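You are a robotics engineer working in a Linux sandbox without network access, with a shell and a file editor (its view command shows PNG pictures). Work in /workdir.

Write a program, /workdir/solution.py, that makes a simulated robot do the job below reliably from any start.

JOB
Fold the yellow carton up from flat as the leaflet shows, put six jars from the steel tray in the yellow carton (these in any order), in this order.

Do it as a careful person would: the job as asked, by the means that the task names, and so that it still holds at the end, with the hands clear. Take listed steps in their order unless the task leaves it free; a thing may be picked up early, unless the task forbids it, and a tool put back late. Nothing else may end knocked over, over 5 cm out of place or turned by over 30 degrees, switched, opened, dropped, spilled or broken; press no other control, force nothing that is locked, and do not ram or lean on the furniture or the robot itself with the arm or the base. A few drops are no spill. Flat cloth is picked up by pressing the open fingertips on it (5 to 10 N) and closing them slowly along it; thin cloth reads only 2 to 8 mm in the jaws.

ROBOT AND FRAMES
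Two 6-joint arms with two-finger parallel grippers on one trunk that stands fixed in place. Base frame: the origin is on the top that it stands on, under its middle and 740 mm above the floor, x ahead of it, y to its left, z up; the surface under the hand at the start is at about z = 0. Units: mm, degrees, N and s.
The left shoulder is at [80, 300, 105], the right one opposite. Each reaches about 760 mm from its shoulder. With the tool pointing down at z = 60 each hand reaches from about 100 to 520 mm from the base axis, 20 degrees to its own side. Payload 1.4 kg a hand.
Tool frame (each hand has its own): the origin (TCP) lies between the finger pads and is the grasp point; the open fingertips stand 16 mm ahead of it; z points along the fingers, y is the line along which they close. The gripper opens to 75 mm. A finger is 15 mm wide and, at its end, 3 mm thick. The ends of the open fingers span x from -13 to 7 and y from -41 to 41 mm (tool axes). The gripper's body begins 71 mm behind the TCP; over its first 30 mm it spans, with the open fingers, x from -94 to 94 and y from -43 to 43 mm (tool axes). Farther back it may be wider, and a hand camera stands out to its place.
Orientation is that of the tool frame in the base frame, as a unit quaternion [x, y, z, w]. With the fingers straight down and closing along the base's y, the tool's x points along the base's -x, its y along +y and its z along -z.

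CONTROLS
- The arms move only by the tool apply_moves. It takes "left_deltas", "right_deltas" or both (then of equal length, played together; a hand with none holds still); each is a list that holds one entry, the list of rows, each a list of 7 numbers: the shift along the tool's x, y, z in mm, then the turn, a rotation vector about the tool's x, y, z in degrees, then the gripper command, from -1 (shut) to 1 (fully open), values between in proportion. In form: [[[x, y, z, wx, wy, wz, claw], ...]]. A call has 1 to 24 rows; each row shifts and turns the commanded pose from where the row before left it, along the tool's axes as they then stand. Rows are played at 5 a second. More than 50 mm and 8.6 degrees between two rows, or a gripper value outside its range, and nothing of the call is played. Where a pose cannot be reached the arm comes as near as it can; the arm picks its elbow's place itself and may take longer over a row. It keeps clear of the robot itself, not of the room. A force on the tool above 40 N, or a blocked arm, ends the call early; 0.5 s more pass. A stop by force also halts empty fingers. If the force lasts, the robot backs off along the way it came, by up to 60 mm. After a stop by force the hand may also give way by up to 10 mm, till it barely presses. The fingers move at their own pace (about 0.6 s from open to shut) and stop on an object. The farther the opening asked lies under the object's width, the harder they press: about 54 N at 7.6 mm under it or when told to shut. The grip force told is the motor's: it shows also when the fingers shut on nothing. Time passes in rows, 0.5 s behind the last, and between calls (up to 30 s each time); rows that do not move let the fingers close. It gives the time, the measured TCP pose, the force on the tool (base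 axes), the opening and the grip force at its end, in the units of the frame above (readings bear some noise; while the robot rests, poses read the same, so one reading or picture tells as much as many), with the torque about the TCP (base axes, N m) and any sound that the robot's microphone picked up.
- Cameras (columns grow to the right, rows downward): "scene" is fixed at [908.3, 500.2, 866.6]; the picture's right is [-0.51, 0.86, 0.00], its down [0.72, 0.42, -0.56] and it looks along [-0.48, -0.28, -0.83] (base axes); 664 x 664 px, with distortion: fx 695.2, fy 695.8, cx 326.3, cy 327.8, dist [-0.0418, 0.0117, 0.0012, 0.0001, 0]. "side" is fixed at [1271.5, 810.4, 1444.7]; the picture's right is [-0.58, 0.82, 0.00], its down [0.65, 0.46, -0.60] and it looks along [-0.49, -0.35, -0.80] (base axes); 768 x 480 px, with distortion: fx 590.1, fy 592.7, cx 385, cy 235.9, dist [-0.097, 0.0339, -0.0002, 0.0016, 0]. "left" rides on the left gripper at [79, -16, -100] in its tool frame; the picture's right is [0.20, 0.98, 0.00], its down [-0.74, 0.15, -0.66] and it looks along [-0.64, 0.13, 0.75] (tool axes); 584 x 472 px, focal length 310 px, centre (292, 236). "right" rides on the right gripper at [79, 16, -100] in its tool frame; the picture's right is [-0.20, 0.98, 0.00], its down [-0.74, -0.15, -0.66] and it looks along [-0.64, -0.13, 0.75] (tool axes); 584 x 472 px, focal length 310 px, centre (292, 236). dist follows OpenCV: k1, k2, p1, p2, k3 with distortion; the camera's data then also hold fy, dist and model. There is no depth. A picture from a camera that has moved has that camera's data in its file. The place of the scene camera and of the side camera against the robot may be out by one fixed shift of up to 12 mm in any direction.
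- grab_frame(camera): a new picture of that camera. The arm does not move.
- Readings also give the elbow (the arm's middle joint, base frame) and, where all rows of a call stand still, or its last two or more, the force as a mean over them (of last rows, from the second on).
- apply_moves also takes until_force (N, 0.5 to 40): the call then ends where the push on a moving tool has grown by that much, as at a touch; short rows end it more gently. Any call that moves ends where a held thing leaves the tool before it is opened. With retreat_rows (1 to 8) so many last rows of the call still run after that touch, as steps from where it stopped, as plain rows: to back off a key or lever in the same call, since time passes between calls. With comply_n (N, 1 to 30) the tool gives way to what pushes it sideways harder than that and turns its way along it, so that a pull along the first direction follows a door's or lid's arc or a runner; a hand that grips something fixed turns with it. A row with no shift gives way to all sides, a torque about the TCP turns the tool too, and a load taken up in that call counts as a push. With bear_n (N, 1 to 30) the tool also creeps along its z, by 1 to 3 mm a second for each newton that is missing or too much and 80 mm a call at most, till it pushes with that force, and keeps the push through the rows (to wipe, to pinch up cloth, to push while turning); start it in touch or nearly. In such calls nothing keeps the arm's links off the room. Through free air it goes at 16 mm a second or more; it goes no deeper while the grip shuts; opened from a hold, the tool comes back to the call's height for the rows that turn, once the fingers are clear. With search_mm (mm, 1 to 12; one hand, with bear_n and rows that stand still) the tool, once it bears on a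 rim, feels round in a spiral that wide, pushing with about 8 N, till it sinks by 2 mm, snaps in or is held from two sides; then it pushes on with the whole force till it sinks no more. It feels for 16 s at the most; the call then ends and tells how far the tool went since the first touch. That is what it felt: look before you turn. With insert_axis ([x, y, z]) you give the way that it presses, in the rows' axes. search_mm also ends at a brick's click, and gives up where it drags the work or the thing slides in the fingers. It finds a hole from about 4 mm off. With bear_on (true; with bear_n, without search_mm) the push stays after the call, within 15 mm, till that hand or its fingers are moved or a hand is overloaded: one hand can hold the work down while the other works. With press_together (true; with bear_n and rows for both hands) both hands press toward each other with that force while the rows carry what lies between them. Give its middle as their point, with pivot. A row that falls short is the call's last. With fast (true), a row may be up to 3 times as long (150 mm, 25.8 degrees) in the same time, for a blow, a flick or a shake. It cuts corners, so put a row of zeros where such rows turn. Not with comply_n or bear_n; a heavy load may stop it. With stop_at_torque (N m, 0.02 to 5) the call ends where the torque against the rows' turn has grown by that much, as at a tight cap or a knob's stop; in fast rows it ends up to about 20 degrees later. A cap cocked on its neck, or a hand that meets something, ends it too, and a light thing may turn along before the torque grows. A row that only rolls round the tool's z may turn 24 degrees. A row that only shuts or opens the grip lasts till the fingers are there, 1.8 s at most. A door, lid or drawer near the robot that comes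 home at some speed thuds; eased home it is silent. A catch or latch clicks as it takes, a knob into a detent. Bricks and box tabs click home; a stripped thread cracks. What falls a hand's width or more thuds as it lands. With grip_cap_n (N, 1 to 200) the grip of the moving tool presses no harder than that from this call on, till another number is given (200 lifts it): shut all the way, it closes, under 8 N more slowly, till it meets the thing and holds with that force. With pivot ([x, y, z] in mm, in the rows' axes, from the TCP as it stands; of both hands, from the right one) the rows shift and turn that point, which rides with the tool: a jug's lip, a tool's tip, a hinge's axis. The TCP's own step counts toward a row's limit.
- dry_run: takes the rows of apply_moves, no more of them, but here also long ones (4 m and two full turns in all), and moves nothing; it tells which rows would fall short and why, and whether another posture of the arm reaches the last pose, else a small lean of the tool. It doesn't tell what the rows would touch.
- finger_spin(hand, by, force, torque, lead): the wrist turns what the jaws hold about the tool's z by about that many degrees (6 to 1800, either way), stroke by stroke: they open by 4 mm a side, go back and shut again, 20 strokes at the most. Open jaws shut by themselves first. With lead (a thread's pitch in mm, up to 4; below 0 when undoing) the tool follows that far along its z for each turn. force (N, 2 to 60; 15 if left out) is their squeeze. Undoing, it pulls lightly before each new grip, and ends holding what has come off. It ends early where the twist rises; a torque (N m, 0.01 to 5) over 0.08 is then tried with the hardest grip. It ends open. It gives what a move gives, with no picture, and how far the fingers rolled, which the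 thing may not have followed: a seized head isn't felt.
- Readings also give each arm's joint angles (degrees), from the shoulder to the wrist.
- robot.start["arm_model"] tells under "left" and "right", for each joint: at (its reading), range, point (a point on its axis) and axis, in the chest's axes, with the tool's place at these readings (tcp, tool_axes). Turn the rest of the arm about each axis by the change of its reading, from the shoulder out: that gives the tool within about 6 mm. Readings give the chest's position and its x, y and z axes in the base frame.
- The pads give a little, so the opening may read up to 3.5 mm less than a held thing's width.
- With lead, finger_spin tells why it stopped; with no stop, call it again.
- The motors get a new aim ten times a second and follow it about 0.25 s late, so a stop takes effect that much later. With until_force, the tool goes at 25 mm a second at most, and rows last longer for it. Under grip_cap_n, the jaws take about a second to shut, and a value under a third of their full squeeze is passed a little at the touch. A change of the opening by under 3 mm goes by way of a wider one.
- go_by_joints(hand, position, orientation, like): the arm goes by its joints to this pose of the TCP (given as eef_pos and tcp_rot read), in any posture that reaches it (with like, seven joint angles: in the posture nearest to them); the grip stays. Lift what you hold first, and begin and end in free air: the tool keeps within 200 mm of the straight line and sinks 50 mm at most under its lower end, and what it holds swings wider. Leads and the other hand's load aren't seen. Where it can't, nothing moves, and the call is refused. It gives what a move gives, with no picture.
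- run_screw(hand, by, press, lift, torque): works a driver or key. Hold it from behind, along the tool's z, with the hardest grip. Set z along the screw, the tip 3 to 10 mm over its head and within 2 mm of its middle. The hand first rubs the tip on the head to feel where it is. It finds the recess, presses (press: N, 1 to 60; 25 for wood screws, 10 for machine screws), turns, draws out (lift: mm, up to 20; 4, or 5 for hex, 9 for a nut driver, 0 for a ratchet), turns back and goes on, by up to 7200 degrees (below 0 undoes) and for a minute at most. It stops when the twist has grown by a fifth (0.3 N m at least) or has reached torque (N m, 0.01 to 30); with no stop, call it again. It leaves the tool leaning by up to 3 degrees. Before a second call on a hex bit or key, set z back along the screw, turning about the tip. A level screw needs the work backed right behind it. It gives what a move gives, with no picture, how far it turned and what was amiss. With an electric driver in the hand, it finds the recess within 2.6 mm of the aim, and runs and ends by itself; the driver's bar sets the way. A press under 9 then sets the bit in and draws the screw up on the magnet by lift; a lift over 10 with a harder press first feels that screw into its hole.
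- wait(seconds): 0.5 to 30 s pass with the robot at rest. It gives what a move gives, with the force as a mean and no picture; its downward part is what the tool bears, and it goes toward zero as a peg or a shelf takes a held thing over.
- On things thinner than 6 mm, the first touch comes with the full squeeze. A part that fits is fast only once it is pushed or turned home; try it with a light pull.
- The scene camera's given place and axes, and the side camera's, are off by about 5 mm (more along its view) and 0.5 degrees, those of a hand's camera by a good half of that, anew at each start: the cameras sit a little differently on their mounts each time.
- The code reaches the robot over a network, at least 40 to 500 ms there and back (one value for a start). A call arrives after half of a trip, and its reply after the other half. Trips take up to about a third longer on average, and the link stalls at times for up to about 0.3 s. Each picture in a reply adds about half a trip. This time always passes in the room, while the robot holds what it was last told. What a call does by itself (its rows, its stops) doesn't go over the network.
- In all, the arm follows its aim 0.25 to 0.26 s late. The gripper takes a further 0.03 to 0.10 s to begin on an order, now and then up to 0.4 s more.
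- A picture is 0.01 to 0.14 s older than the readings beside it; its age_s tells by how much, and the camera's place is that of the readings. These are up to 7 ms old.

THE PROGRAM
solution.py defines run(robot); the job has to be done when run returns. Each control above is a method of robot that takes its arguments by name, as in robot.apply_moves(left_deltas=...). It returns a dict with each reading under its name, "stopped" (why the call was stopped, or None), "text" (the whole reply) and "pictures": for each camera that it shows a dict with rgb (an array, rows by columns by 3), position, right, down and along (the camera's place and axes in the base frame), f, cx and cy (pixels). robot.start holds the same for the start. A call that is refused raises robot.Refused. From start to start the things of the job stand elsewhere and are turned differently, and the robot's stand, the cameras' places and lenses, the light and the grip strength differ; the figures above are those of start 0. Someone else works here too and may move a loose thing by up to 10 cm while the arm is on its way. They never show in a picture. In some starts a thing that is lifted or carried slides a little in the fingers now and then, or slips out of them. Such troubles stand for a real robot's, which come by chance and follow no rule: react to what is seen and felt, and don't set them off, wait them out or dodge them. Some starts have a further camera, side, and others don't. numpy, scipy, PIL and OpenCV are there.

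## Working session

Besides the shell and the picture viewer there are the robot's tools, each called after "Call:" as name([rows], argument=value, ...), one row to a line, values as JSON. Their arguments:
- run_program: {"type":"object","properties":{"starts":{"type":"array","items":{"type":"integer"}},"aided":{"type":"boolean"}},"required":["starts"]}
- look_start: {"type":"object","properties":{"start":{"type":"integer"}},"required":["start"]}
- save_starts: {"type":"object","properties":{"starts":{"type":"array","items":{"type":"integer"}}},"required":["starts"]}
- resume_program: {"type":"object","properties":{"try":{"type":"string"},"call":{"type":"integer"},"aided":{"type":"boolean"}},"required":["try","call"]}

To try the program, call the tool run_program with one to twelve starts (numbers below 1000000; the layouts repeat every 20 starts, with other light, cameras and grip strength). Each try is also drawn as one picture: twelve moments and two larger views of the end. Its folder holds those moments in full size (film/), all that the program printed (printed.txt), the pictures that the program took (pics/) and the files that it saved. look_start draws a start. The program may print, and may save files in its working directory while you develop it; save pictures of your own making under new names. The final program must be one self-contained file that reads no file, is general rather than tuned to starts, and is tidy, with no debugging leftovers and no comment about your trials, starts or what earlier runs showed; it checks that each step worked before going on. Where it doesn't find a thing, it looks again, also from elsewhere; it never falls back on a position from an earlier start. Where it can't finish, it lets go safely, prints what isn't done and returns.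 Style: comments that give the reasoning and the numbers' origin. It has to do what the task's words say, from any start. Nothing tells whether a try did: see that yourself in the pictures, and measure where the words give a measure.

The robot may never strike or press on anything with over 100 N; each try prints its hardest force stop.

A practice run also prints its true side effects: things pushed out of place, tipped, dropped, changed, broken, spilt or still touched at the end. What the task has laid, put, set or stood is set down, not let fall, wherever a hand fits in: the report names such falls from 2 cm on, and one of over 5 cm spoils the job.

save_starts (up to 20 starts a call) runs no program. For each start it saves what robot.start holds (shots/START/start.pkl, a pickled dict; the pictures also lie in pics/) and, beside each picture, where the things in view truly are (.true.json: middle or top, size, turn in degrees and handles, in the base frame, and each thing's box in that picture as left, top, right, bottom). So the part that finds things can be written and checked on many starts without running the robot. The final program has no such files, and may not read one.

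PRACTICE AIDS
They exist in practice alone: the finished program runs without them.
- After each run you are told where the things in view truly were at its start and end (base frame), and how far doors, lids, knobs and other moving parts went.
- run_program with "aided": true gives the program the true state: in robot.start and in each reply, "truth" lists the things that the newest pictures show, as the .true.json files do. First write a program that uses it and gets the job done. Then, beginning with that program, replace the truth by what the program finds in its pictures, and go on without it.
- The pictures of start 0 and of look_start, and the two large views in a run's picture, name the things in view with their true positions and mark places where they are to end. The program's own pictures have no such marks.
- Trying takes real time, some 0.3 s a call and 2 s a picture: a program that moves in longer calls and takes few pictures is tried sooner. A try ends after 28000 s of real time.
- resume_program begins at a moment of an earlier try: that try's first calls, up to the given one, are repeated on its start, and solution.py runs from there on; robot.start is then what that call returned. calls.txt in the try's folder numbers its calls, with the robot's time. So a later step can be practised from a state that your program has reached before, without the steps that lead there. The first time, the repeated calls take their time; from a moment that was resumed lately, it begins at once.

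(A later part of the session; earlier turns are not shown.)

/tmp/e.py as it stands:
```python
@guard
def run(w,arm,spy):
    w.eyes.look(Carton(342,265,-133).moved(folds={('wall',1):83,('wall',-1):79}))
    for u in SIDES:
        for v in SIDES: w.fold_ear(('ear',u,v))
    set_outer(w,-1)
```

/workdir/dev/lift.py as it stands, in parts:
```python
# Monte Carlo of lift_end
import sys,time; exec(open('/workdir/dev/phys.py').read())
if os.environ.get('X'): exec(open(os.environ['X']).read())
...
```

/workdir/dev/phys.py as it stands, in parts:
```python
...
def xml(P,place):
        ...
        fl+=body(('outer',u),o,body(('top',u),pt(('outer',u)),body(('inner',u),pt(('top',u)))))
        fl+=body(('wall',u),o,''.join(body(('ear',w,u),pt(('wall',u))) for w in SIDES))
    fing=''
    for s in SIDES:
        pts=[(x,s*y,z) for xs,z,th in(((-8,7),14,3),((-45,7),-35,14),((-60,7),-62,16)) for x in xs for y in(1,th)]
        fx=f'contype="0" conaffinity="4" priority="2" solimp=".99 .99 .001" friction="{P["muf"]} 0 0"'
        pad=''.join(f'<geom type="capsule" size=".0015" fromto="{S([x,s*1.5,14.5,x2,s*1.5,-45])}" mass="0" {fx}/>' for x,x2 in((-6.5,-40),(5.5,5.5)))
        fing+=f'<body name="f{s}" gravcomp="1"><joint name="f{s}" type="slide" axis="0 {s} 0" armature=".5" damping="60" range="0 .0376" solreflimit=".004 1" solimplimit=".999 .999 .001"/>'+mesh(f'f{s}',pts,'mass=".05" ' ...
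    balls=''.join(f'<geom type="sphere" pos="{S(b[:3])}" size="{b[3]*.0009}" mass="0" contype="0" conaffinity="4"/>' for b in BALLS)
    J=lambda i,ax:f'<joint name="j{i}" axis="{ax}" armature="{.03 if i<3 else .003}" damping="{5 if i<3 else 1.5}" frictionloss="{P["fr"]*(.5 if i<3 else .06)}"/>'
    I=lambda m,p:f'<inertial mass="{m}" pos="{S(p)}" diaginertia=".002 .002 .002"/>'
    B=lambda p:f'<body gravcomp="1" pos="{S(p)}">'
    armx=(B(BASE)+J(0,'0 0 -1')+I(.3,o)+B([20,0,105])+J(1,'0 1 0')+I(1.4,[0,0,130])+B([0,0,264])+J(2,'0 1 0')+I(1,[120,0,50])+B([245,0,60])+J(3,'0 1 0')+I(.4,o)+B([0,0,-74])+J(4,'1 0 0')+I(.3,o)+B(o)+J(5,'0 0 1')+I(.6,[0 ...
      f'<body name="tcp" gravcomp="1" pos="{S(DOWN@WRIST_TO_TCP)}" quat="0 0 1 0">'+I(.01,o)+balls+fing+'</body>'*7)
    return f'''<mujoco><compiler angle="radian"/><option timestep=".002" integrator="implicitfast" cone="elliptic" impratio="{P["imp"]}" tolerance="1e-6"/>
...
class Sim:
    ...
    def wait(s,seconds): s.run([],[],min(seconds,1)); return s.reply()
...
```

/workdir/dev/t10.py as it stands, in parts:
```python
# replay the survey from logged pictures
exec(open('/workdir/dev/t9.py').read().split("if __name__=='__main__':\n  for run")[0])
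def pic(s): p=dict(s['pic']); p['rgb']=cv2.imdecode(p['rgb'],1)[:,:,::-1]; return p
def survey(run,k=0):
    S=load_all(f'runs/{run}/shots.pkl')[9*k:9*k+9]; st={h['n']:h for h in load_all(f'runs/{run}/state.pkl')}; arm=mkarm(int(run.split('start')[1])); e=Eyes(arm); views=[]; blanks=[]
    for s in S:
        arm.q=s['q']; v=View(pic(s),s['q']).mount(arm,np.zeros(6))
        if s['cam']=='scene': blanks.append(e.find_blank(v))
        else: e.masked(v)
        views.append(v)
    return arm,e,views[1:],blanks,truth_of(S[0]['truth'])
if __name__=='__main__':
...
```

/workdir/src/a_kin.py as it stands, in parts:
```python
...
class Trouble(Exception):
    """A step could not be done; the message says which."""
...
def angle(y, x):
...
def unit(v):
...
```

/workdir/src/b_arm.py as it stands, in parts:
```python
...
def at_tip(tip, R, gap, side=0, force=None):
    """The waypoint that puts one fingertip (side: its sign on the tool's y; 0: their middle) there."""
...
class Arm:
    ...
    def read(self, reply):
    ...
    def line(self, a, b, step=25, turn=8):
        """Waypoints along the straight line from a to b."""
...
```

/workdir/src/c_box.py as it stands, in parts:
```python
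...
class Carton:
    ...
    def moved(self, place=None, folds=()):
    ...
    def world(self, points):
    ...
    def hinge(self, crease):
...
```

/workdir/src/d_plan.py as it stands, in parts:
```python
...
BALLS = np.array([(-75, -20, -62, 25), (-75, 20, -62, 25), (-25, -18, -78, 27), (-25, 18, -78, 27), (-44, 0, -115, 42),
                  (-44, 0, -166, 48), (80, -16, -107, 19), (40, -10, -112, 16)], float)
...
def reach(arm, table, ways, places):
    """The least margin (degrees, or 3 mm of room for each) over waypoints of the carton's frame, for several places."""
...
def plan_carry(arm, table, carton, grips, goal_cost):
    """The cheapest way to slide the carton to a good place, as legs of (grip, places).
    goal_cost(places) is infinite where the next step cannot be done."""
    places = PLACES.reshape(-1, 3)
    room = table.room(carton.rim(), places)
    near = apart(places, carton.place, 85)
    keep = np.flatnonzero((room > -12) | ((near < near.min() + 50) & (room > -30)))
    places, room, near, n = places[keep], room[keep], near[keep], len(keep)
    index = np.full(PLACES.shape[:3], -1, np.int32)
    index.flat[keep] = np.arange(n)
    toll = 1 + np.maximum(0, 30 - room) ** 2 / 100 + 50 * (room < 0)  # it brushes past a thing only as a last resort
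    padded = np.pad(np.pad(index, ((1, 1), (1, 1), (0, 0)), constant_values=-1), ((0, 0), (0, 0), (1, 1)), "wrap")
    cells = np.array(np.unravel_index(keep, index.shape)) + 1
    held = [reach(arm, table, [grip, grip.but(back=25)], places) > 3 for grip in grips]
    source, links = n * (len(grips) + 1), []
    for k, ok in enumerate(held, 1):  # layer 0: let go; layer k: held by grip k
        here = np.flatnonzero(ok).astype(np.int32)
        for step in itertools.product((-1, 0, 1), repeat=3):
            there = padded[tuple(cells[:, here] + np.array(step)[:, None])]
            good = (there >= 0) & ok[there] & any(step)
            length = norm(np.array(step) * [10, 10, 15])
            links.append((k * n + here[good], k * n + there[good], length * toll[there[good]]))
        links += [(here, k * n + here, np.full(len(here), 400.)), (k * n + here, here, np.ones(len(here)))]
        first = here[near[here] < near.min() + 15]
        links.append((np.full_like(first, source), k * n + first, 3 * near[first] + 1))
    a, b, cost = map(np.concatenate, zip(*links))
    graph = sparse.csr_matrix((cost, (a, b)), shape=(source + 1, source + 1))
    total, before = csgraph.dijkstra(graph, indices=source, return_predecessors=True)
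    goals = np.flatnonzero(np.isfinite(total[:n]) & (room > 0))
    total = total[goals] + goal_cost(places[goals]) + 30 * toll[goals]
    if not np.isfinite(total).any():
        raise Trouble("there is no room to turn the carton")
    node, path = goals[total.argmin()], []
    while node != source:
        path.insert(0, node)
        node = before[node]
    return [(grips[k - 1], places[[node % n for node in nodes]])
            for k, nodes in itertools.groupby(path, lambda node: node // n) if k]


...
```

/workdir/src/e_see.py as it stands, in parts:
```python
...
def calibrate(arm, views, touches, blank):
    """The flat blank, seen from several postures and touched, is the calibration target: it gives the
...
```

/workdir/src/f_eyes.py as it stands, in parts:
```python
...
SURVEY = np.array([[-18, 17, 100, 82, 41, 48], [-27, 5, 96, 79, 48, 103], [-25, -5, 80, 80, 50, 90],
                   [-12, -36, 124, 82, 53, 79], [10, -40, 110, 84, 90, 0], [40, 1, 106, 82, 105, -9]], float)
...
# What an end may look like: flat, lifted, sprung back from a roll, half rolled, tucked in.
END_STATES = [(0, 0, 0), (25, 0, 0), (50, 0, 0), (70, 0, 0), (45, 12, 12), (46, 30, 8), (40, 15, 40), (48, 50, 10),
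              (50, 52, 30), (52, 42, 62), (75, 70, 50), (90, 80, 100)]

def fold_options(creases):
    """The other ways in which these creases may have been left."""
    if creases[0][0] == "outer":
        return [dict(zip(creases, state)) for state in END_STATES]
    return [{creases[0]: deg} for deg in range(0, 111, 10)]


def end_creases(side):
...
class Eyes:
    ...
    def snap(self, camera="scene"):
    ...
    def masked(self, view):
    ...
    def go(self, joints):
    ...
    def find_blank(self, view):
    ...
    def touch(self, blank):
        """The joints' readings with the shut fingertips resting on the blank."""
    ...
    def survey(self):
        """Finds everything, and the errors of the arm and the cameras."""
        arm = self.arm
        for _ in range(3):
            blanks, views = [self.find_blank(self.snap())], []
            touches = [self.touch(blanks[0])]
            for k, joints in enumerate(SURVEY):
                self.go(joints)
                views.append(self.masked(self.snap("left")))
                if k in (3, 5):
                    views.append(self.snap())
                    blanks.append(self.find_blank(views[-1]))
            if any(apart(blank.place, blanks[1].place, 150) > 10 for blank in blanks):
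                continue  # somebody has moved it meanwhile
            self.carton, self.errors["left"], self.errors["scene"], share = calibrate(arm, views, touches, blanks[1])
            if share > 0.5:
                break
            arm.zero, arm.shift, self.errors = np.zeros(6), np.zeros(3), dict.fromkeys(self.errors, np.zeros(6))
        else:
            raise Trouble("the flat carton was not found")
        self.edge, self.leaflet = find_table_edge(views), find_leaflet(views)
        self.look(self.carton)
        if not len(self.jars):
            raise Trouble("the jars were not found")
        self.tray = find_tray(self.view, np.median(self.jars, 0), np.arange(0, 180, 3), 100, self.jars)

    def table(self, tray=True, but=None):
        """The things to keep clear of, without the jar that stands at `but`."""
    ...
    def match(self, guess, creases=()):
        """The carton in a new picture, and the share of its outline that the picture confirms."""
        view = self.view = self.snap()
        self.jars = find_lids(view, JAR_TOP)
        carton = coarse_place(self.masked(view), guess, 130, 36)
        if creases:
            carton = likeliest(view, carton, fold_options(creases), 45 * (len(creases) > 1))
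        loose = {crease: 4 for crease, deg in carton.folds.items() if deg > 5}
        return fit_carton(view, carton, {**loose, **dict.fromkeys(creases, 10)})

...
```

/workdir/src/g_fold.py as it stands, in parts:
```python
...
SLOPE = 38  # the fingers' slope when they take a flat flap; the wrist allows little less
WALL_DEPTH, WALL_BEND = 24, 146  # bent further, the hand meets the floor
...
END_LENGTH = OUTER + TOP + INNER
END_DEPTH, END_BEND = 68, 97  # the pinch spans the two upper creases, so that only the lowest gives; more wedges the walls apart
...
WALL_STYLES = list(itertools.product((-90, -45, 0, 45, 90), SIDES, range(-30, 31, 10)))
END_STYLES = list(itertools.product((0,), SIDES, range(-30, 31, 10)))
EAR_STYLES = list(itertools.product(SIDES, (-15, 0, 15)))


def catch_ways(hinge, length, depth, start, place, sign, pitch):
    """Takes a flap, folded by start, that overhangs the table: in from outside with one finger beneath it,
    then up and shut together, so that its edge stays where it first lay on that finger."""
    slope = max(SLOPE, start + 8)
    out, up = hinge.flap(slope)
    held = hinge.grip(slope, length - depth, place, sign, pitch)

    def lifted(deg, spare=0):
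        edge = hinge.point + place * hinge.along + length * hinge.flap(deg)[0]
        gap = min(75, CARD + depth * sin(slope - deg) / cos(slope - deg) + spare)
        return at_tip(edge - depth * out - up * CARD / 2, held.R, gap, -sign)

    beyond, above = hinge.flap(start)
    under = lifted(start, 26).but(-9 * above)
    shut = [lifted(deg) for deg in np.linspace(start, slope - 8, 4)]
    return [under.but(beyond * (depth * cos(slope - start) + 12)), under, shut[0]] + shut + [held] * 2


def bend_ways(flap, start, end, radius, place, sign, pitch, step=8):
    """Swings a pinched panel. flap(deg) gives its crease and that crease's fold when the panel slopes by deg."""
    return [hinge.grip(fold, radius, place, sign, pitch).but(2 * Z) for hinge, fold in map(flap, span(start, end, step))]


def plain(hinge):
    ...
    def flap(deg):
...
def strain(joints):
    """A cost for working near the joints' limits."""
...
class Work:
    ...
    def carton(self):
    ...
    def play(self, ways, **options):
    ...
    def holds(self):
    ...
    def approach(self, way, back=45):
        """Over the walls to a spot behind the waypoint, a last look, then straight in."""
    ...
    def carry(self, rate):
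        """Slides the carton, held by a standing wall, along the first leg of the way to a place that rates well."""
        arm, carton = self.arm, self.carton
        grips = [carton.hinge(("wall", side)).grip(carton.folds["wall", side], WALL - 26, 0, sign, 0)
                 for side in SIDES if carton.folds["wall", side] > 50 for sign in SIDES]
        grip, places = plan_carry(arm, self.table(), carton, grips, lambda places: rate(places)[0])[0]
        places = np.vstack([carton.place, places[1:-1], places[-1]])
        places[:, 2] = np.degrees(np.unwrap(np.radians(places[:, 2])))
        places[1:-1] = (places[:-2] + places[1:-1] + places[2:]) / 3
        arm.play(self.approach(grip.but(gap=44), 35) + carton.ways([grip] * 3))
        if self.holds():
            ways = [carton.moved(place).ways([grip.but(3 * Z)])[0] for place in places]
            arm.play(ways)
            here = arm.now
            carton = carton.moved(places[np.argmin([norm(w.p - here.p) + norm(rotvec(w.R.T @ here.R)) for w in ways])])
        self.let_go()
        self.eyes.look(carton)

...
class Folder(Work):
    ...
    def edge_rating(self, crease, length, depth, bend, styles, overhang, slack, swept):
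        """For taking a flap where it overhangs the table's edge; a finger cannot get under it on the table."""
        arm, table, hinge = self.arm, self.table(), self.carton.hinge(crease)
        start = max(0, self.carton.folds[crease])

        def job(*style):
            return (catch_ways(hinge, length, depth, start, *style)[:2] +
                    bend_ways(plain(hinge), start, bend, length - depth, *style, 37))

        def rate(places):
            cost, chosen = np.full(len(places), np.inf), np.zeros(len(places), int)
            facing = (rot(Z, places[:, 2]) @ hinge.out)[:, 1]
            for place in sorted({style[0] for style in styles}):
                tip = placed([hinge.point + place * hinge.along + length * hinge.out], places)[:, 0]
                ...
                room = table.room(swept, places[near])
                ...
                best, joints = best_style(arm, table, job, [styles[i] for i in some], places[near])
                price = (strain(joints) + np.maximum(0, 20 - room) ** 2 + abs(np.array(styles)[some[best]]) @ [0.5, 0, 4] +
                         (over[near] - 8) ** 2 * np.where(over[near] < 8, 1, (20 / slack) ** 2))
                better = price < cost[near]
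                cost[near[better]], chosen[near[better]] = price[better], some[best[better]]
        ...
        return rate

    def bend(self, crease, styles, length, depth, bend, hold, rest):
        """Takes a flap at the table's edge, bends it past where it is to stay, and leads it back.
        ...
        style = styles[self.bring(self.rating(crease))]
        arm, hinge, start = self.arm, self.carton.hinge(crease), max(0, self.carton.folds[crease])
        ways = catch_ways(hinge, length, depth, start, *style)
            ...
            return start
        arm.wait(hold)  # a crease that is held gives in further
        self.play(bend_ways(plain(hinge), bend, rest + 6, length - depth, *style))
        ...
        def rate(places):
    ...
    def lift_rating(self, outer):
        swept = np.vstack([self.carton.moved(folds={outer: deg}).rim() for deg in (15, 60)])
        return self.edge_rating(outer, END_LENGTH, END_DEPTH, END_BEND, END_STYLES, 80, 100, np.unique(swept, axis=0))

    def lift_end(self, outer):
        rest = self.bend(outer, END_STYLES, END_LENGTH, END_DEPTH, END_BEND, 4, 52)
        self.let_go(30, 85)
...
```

View /workdir/v/s5.png

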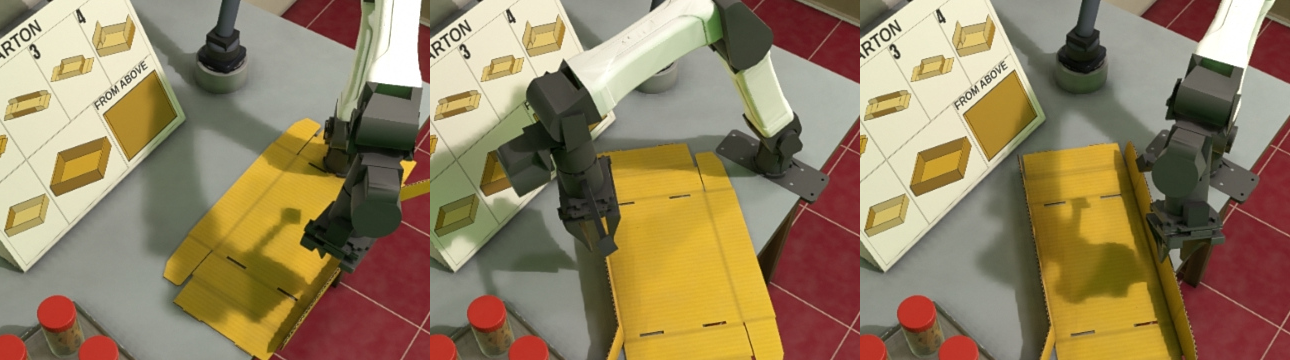

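```bash
cd /workdir; python3 - <<'EOF'
f='dev/phys.py'; s=open(f).read()
s=s.replace("for b in BALLS)","for b in np.c_[BALLS[:,:2],np.minimum(BALLS[:,2],-88),BALLS[:,3]])")
open(f,'w').write(s)
f='src/g_fold.py'; s=open(f).read()
a=s.index("def catch_ways("); b=s.index("def bend_ways(")
s=s[:a]+'''def flap_lie(carton, crease):
    """How far a flap's free edge is from its crease, the slope of that line, and the flap's slope at the edge."""
    if crease[0] == "wall":
        return WALL, max(0, carton.folds[crease]), max(0, carton.folds[crease])
    slopes = np.maximum(0, np.cumsum([carton.folds[crease] for crease in end_creases(crease[1])]))
    out, up = [OUTER, TOP, INNER] @ cos(slopes), [OUTER, TOP, INNER] @ sin(slopes)
    return np.hypot(out, up), angle(up, out), slopes[-1]


def catch_slope(lie):
    return max(SLOPE, lie[1] + 8, lie[2])


def catch_ways(hinge, length, depth, lie, place, sign, pitch):
    """Takes a flap that overhangs the table: in from outside with one finger beneath it, then straight up,
    so that its edge stays where it first lay on that finger. The other finger comes down on it only at the
    last; if it touched sooner, it would push the carton away and the pinch would be too shallow."""
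    (chord, start, _), slope = lie, catch_slope(lie)
    out, up = hinge.flap(slope)
    held = hinge.grip(slope, length - depth, place, sign, pitch)

    def lifted(deg, spare):
        edge = hinge.point + place * hinge.along + np.interp(deg, (start, slope), (chord, length)) * hinge.flap(deg)[0]
        gap = min(75, CARD + depth * sin(slope - deg) / cos(slope - deg) + spare)
        return at_tip(edge - depth * out - up * CARD / 2, held.R, gap, -sign)

    beyond, above = hinge.flap(start)
    under = lifted(start, 26).but(-8 * above)
    outside = under.but(beyond * (depth * cos(slope - start) + 12) + above * 0.3 * (depth - WALL_DEPTH))
    rising = [lifted(deg, 0.3 * depth) for deg in np.linspace(start, slope - 4, 5)]
    return [outside, under, lifted(start, 26)] + rising + [lifted(slope - 2, 0.1 * depth)] + [held] * 2


'''+s[b:]
s=s.replace('''END_STYLES = list(itertools.product((0,), SIDES, range(-30, 31, 10)))
''','''LIFT_STYLES = list(itertools.product((0,), SIDES, (0,)))  # pitched, the gripper's body meets the edge of so deep a pinch
END_STYLES = list(itertools.product((0,), SIDES, range(-30, 31, 10)))
''')
s=s.replace('''        start = max(0, self.carton.folds[crease])

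        def job(*style):
            return (catch_ways(hinge, length, depth, start, *style)[:2] +
                    bend_ways(plain(hinge), start, bend, length - depth, *style, 37))
''','''        lie = flap_lie(self.carton, crease)

        def job(*style):
            return (catch_ways(hinge, length, depth, lie, *style)[:2] +
                    bend_ways(plain(hinge), lie[1], bend, length - depth, *style, 37))
''')
s=s.replace('''                price = (strain(joints) + np.maximum(0, 20 - room) ** 2 + abs(np.array(styles)[some[best]]) @ [0.5, 0, 4] +
''','''                price = (strain(joints) + np.maximum(0, 20 - room) ** 2 + abs(np.array(styles)[some[best]]) @ [0.5, 0, 4] +
                         np.maximum(0, 270 - places[near, 0]) ** 2 / 3 +  # nearer, the ears swing against the arm's foot
''')
a=s.index("        arm, hinge, start = self.arm, self.carton.hinge(crease), max(0"); b=s.index("        arm.wait(hold)")
s=s[:a]+'''        arm, hinge, lie = self.arm, self.carton.hinge(crease), flap_lie(self.carton, crease)
        ways, slope = catch_ways(hinge, length, depth, lie, *style), catch_slope(lie)
        there = arm.play(self.approach(ways[0], 0) + self.carton.ways(arm.line(ways[0], ways[1], 12) + ways[2:]), insist=True)
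        if not (there and self.holds() and (crease[0] == "wall" or self.deep_enough(crease, slope)) and
                self.play(bend_ways(plain(hinge), slope, bend, length - depth, *style))):
            return self.carton.folds[crease]
'''+s[b:]
s=s.replace('''        return self.edge_rating(outer, END_LENGTH, END_DEPTH, END_BEND, END_STYLES, 80, 100, np.unique(swept, axis=0))
''','''        return self.edge_rating(outer, END_LENGTH, END_DEPTH, END_BEND, LIFT_STYLES, 80, 100, np.unique(swept, axis=0))

    def deep_enough(self, outer, slope):
        """Whether the pinch reaches past the top crease; by as much as the carton was pushed away, it does not."""
        pinched = self.carton.moved(folds=zip(end_creases(outer[1]), (slope, 0, 0)))
        seen, share = self.eyes.match(pinched)
        tip = [self.carton.hinge(outer).point, np.zeros(3)]
        (crease, middle), (moved, _) = pinched.world(tip), seen.world(tip)
        return share < 0.6 or (crease - moved) @ unit(crease - middle) < 12
''')
s=s.replace("rest = self.bend(outer, END_STYLES,","rest = self.bend(outer, LIFT_STYLES,")
s=s.replace('''        grips = [carton.hinge(("wall", side)).grip(carton.folds["wall", side], WALL - 26, 0, sign, 0)
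                 for side in SIDES if carton.folds["wall", side] > 50 for sign in SIDES]
        grip, places = plan_carry(arm, self.table(), carton, grips, lambda places: rate(places)[0])[0]
''','''        for spots in ((0,), (-85, 85)):  # at a wall's middle if it can be
            grips = [carton.hinge(("wall", side)).grip(carton.folds["wall", side], WALL - 26, spot, sign, 0)
                     for side in SIDES if carton.folds["wall", side] > 50 for sign in SIDES for spot in spots]
            legs = plan_carry(arm, self.table(), carton, grips, lambda places: rate(places)[0])
            if legs:
                break
        else:
            raise Trouble("there is no room to turn the carton")
        grip, places = legs[0]
''')
open(f,'w').write(s)

f='src/d_plan.py'; s=open(f).read()
s=s.replace('''as legs of (grip, places).
''','''as legs of (grip, places); none if there is no way.
''')
s=s.replace('''        raise Trouble("there is no room to turn the carton")
''','''        return []
''')
s=s.replace('''    held = [reach(arm, table, [grip, grip.but(back=25)], places) > 3 for grip in grips]
    source, links = n * (len(grips) + 1), []
    for k, ok in enumerate(held, 1):  # layer 0: let go; layer k: held by grip k
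''','''    source, links = n * (len(grips) + 1), []
    for k, grip in enumerate(grips, 1):  # layer 0: let go; layer k: held by grip k
        spare = reach(arm, table, [grip, grip.but(back=25)], np.vstack([places, carton.place]))
        ok = spare[:-1] > 3
''')
s=s.replace('''        first = here[near[here] < near.min() + 15]
''','''        first = here[(near[here] < near.min() + 15) & (spare[-1] > 0.5)]
''')
open(f,'w').write(s)

f='src/f_eyes.py'; s=open(f).read()
s=s.replace('''END_STATES = [(0, 0, 0), (25, 0, 0), (50, 0, 0), (70, 0, 0), (45, 12, 12),''','''END_STATES = [(0, 0, 0), (25, 0, 0), (50, 0, 0), (70, 0, 0), (0, 35, 0), (25, 25, 0), (45, 12, 12),''')
s=s.replace('''(46, 30, 8), (40, 15, 40), (48, 50, 10),
              (50, 52, 30)''','''(46, 30, 8),
              (40, 15, 40), (48, 50, 10), (50, 52, 30)''')
s=s.replace('''for deg in range(0, 111, 10)]''','''for deg in range(-50 if creases[0][0] == "ear" else 0, 111, 10)]''')
s=s.replace('''        loose = {crease: 4 for crease, deg in carton.folds.items() if deg > 5}''','''        loose = {crease: 4 for crease, deg in carton.folds.items() if abs(deg) > 5}''')
a=s.index("        for _ in range(3):\n            blanks"); b=s.index("            arm.zero, arm.shift, self.errors = np.zeros(6)")
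s=s[:a]+'''        for needed in (0.72, 0.72, 0.6, 0.5):  # less of the outline is confirmed if somebody moves the blank meanwhile
            views = [self.snap()]
            touches = [self.touch(self.find_blank(views[0]))]
            for k, joints in enumerate(SURVEY):
                self.go(joints)
                views.append(self.masked(self.snap("left")))
                if k in (3, 5):
                    views.append(self.snap())
                    blank = self.find_blank(views[-1])
            self.carton, self.errors["left"], self.errors["scene"], share = calibrate(arm, views, touches, blank)
            if share > needed:
                break
'''+s[b:]
open(f,'w').write(s)
EOF
cat > /tmp/q.py <<'EOF'
exec(open('/workdir/dev/t10.py').read().split("if __name__=='__main__':\n    for run in sys")[0].replace('views[1:]','views'))
for d in sorted(glob.glob('runs/026_*')+glob.glob('runs/029_*')):
    arm,e,views,blanks,t=survey(d[5:]); c,l,sc,share=calibrate(arm,views,[],blanks[-1]); print(d[5:],round(share,2),end='; ')
EOF
python3 /tmp/q.py & python3 dev/lift.py 0:88; wait
```

```text
026_start0 0.98; 026_start11 0.97; 026_start12 0.96; 026_start3 0.91; 026_start8 0.87; 029_start1 0.94; 029_start11 0.96; 029_start12 0.91; 029_start2 0.97; 029_start4 0.94; 029_start5 0.96; 029_start6 0.91; 029_start8 0.89; multiprocessing.pool.RemoteTraceback: 
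"""
Traceback (most recent call last):
  File "/workdir/dev/lift.py", line 15, in trial
    try: F.lift_end(('outer',1))
         ~~~~~~~~~~^^^^^^^^^^^^^
  File "/workdir/src/g_fold.py", line 445, in lift_end
    rest = self.bend(outer, LIFT_STYLES, END_LENGTH, END_DEPTH, END_BEND, 4, 52)
  File "/workdir/src/g_fold.py", line 381, in bend
    if not (there and self.holds() and (crease[0] == "wall" or self.deep_enough(crease, slope)) and
                                                               ~~~~~~~~~~~~~~~~^^^^^^^^^^^^^^^
  File "/workdir/src/g_fold.py", line 439, in deep_enough
    seen, share = self.eyes.match(pinched)
                  ~~~~~~~~~~~~~~~^^^^^^^^^
  File "/workdir/src/f_eyes.py", line 95, in match
    view = self.view = self.snap()
                       ~~~~~~~~~^^
  File "/workdir/src/f_eyes.py", line 34, in snap
    picture = self.arm.robot.grab_frame(camera=camera)["pictures"][camera]
              ^^^^^^^^^^^^^^^^^^^^^^^^^
AttributeError: 'Sim' object has no attribute 'grab_frame'
"""

The above exception was the direct cause of the following exception:

Traceback (most recent call last):
  File "/workdir/dev/lift.py", line 22, in <module>
    import multiprocessing as mp; R=mp.Pool(2).map(trial,eval('np.r_['+sys.argv[1]+']'),1)
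                                    ~~~~~~~~~~~~~~^^^^^^^^^^^^^^^^^^^^^^^^^^^^^^^^^^^^^^^^
AttributeError: 'Sim' object has no attribute 'grab_frame'
```

```bash
cd /workdir && ls && wc -l src/*.py dev/*.py && cat mk.sh
```

```text
L
S
dev
mk.sh
pics
runs
shots
solution.py
src
src_old1
src_old2
start0
v
   132 src/a_kin.py
   149 src/b_arm.py
   103 src/c_box.py
   176 src/d_plan.py
   377 src/e_see.py
   122 src/f_eyes.py
   525 src/g_fold.py
   210 src/h_jars.py
    12 src/i_main.py
    24 dev/cal1.py
    65 dev/cal2.py
    36 dev/cal3.py
    12 dev/catches.py
     0 dev/e.py
   111 dev/hook.py
    23 dev/k.py
     8 dev/kp.py
   139 dev/lib0.py
    24 dev/lift.py
    25 dev/lock.py
    64 dev/mock.py
    21 dev/mont.py
    55 dev/p.py
   105 dev/phys.py
    23 dev/r.py
    31 dev/t1.py
    16 dev/t10.py
     4 dev/t11.py
    17 dev/t2.py
    21 dev/t3.py
    11 dev/t4.py
    12 dev/t5.py
    16 dev/t6.py
     7 dev/t7.py
    16 dev/t8.py
    22 dev/t9.py
    19 dev/top.py
    62 dev/x.py
    49 dev/x0.py
  2844 total
#!/bin/bash
cd /workdir; cat src/[a-y]_*.py dev/hook.py ${1:-dev/e.py} > solution.py
```

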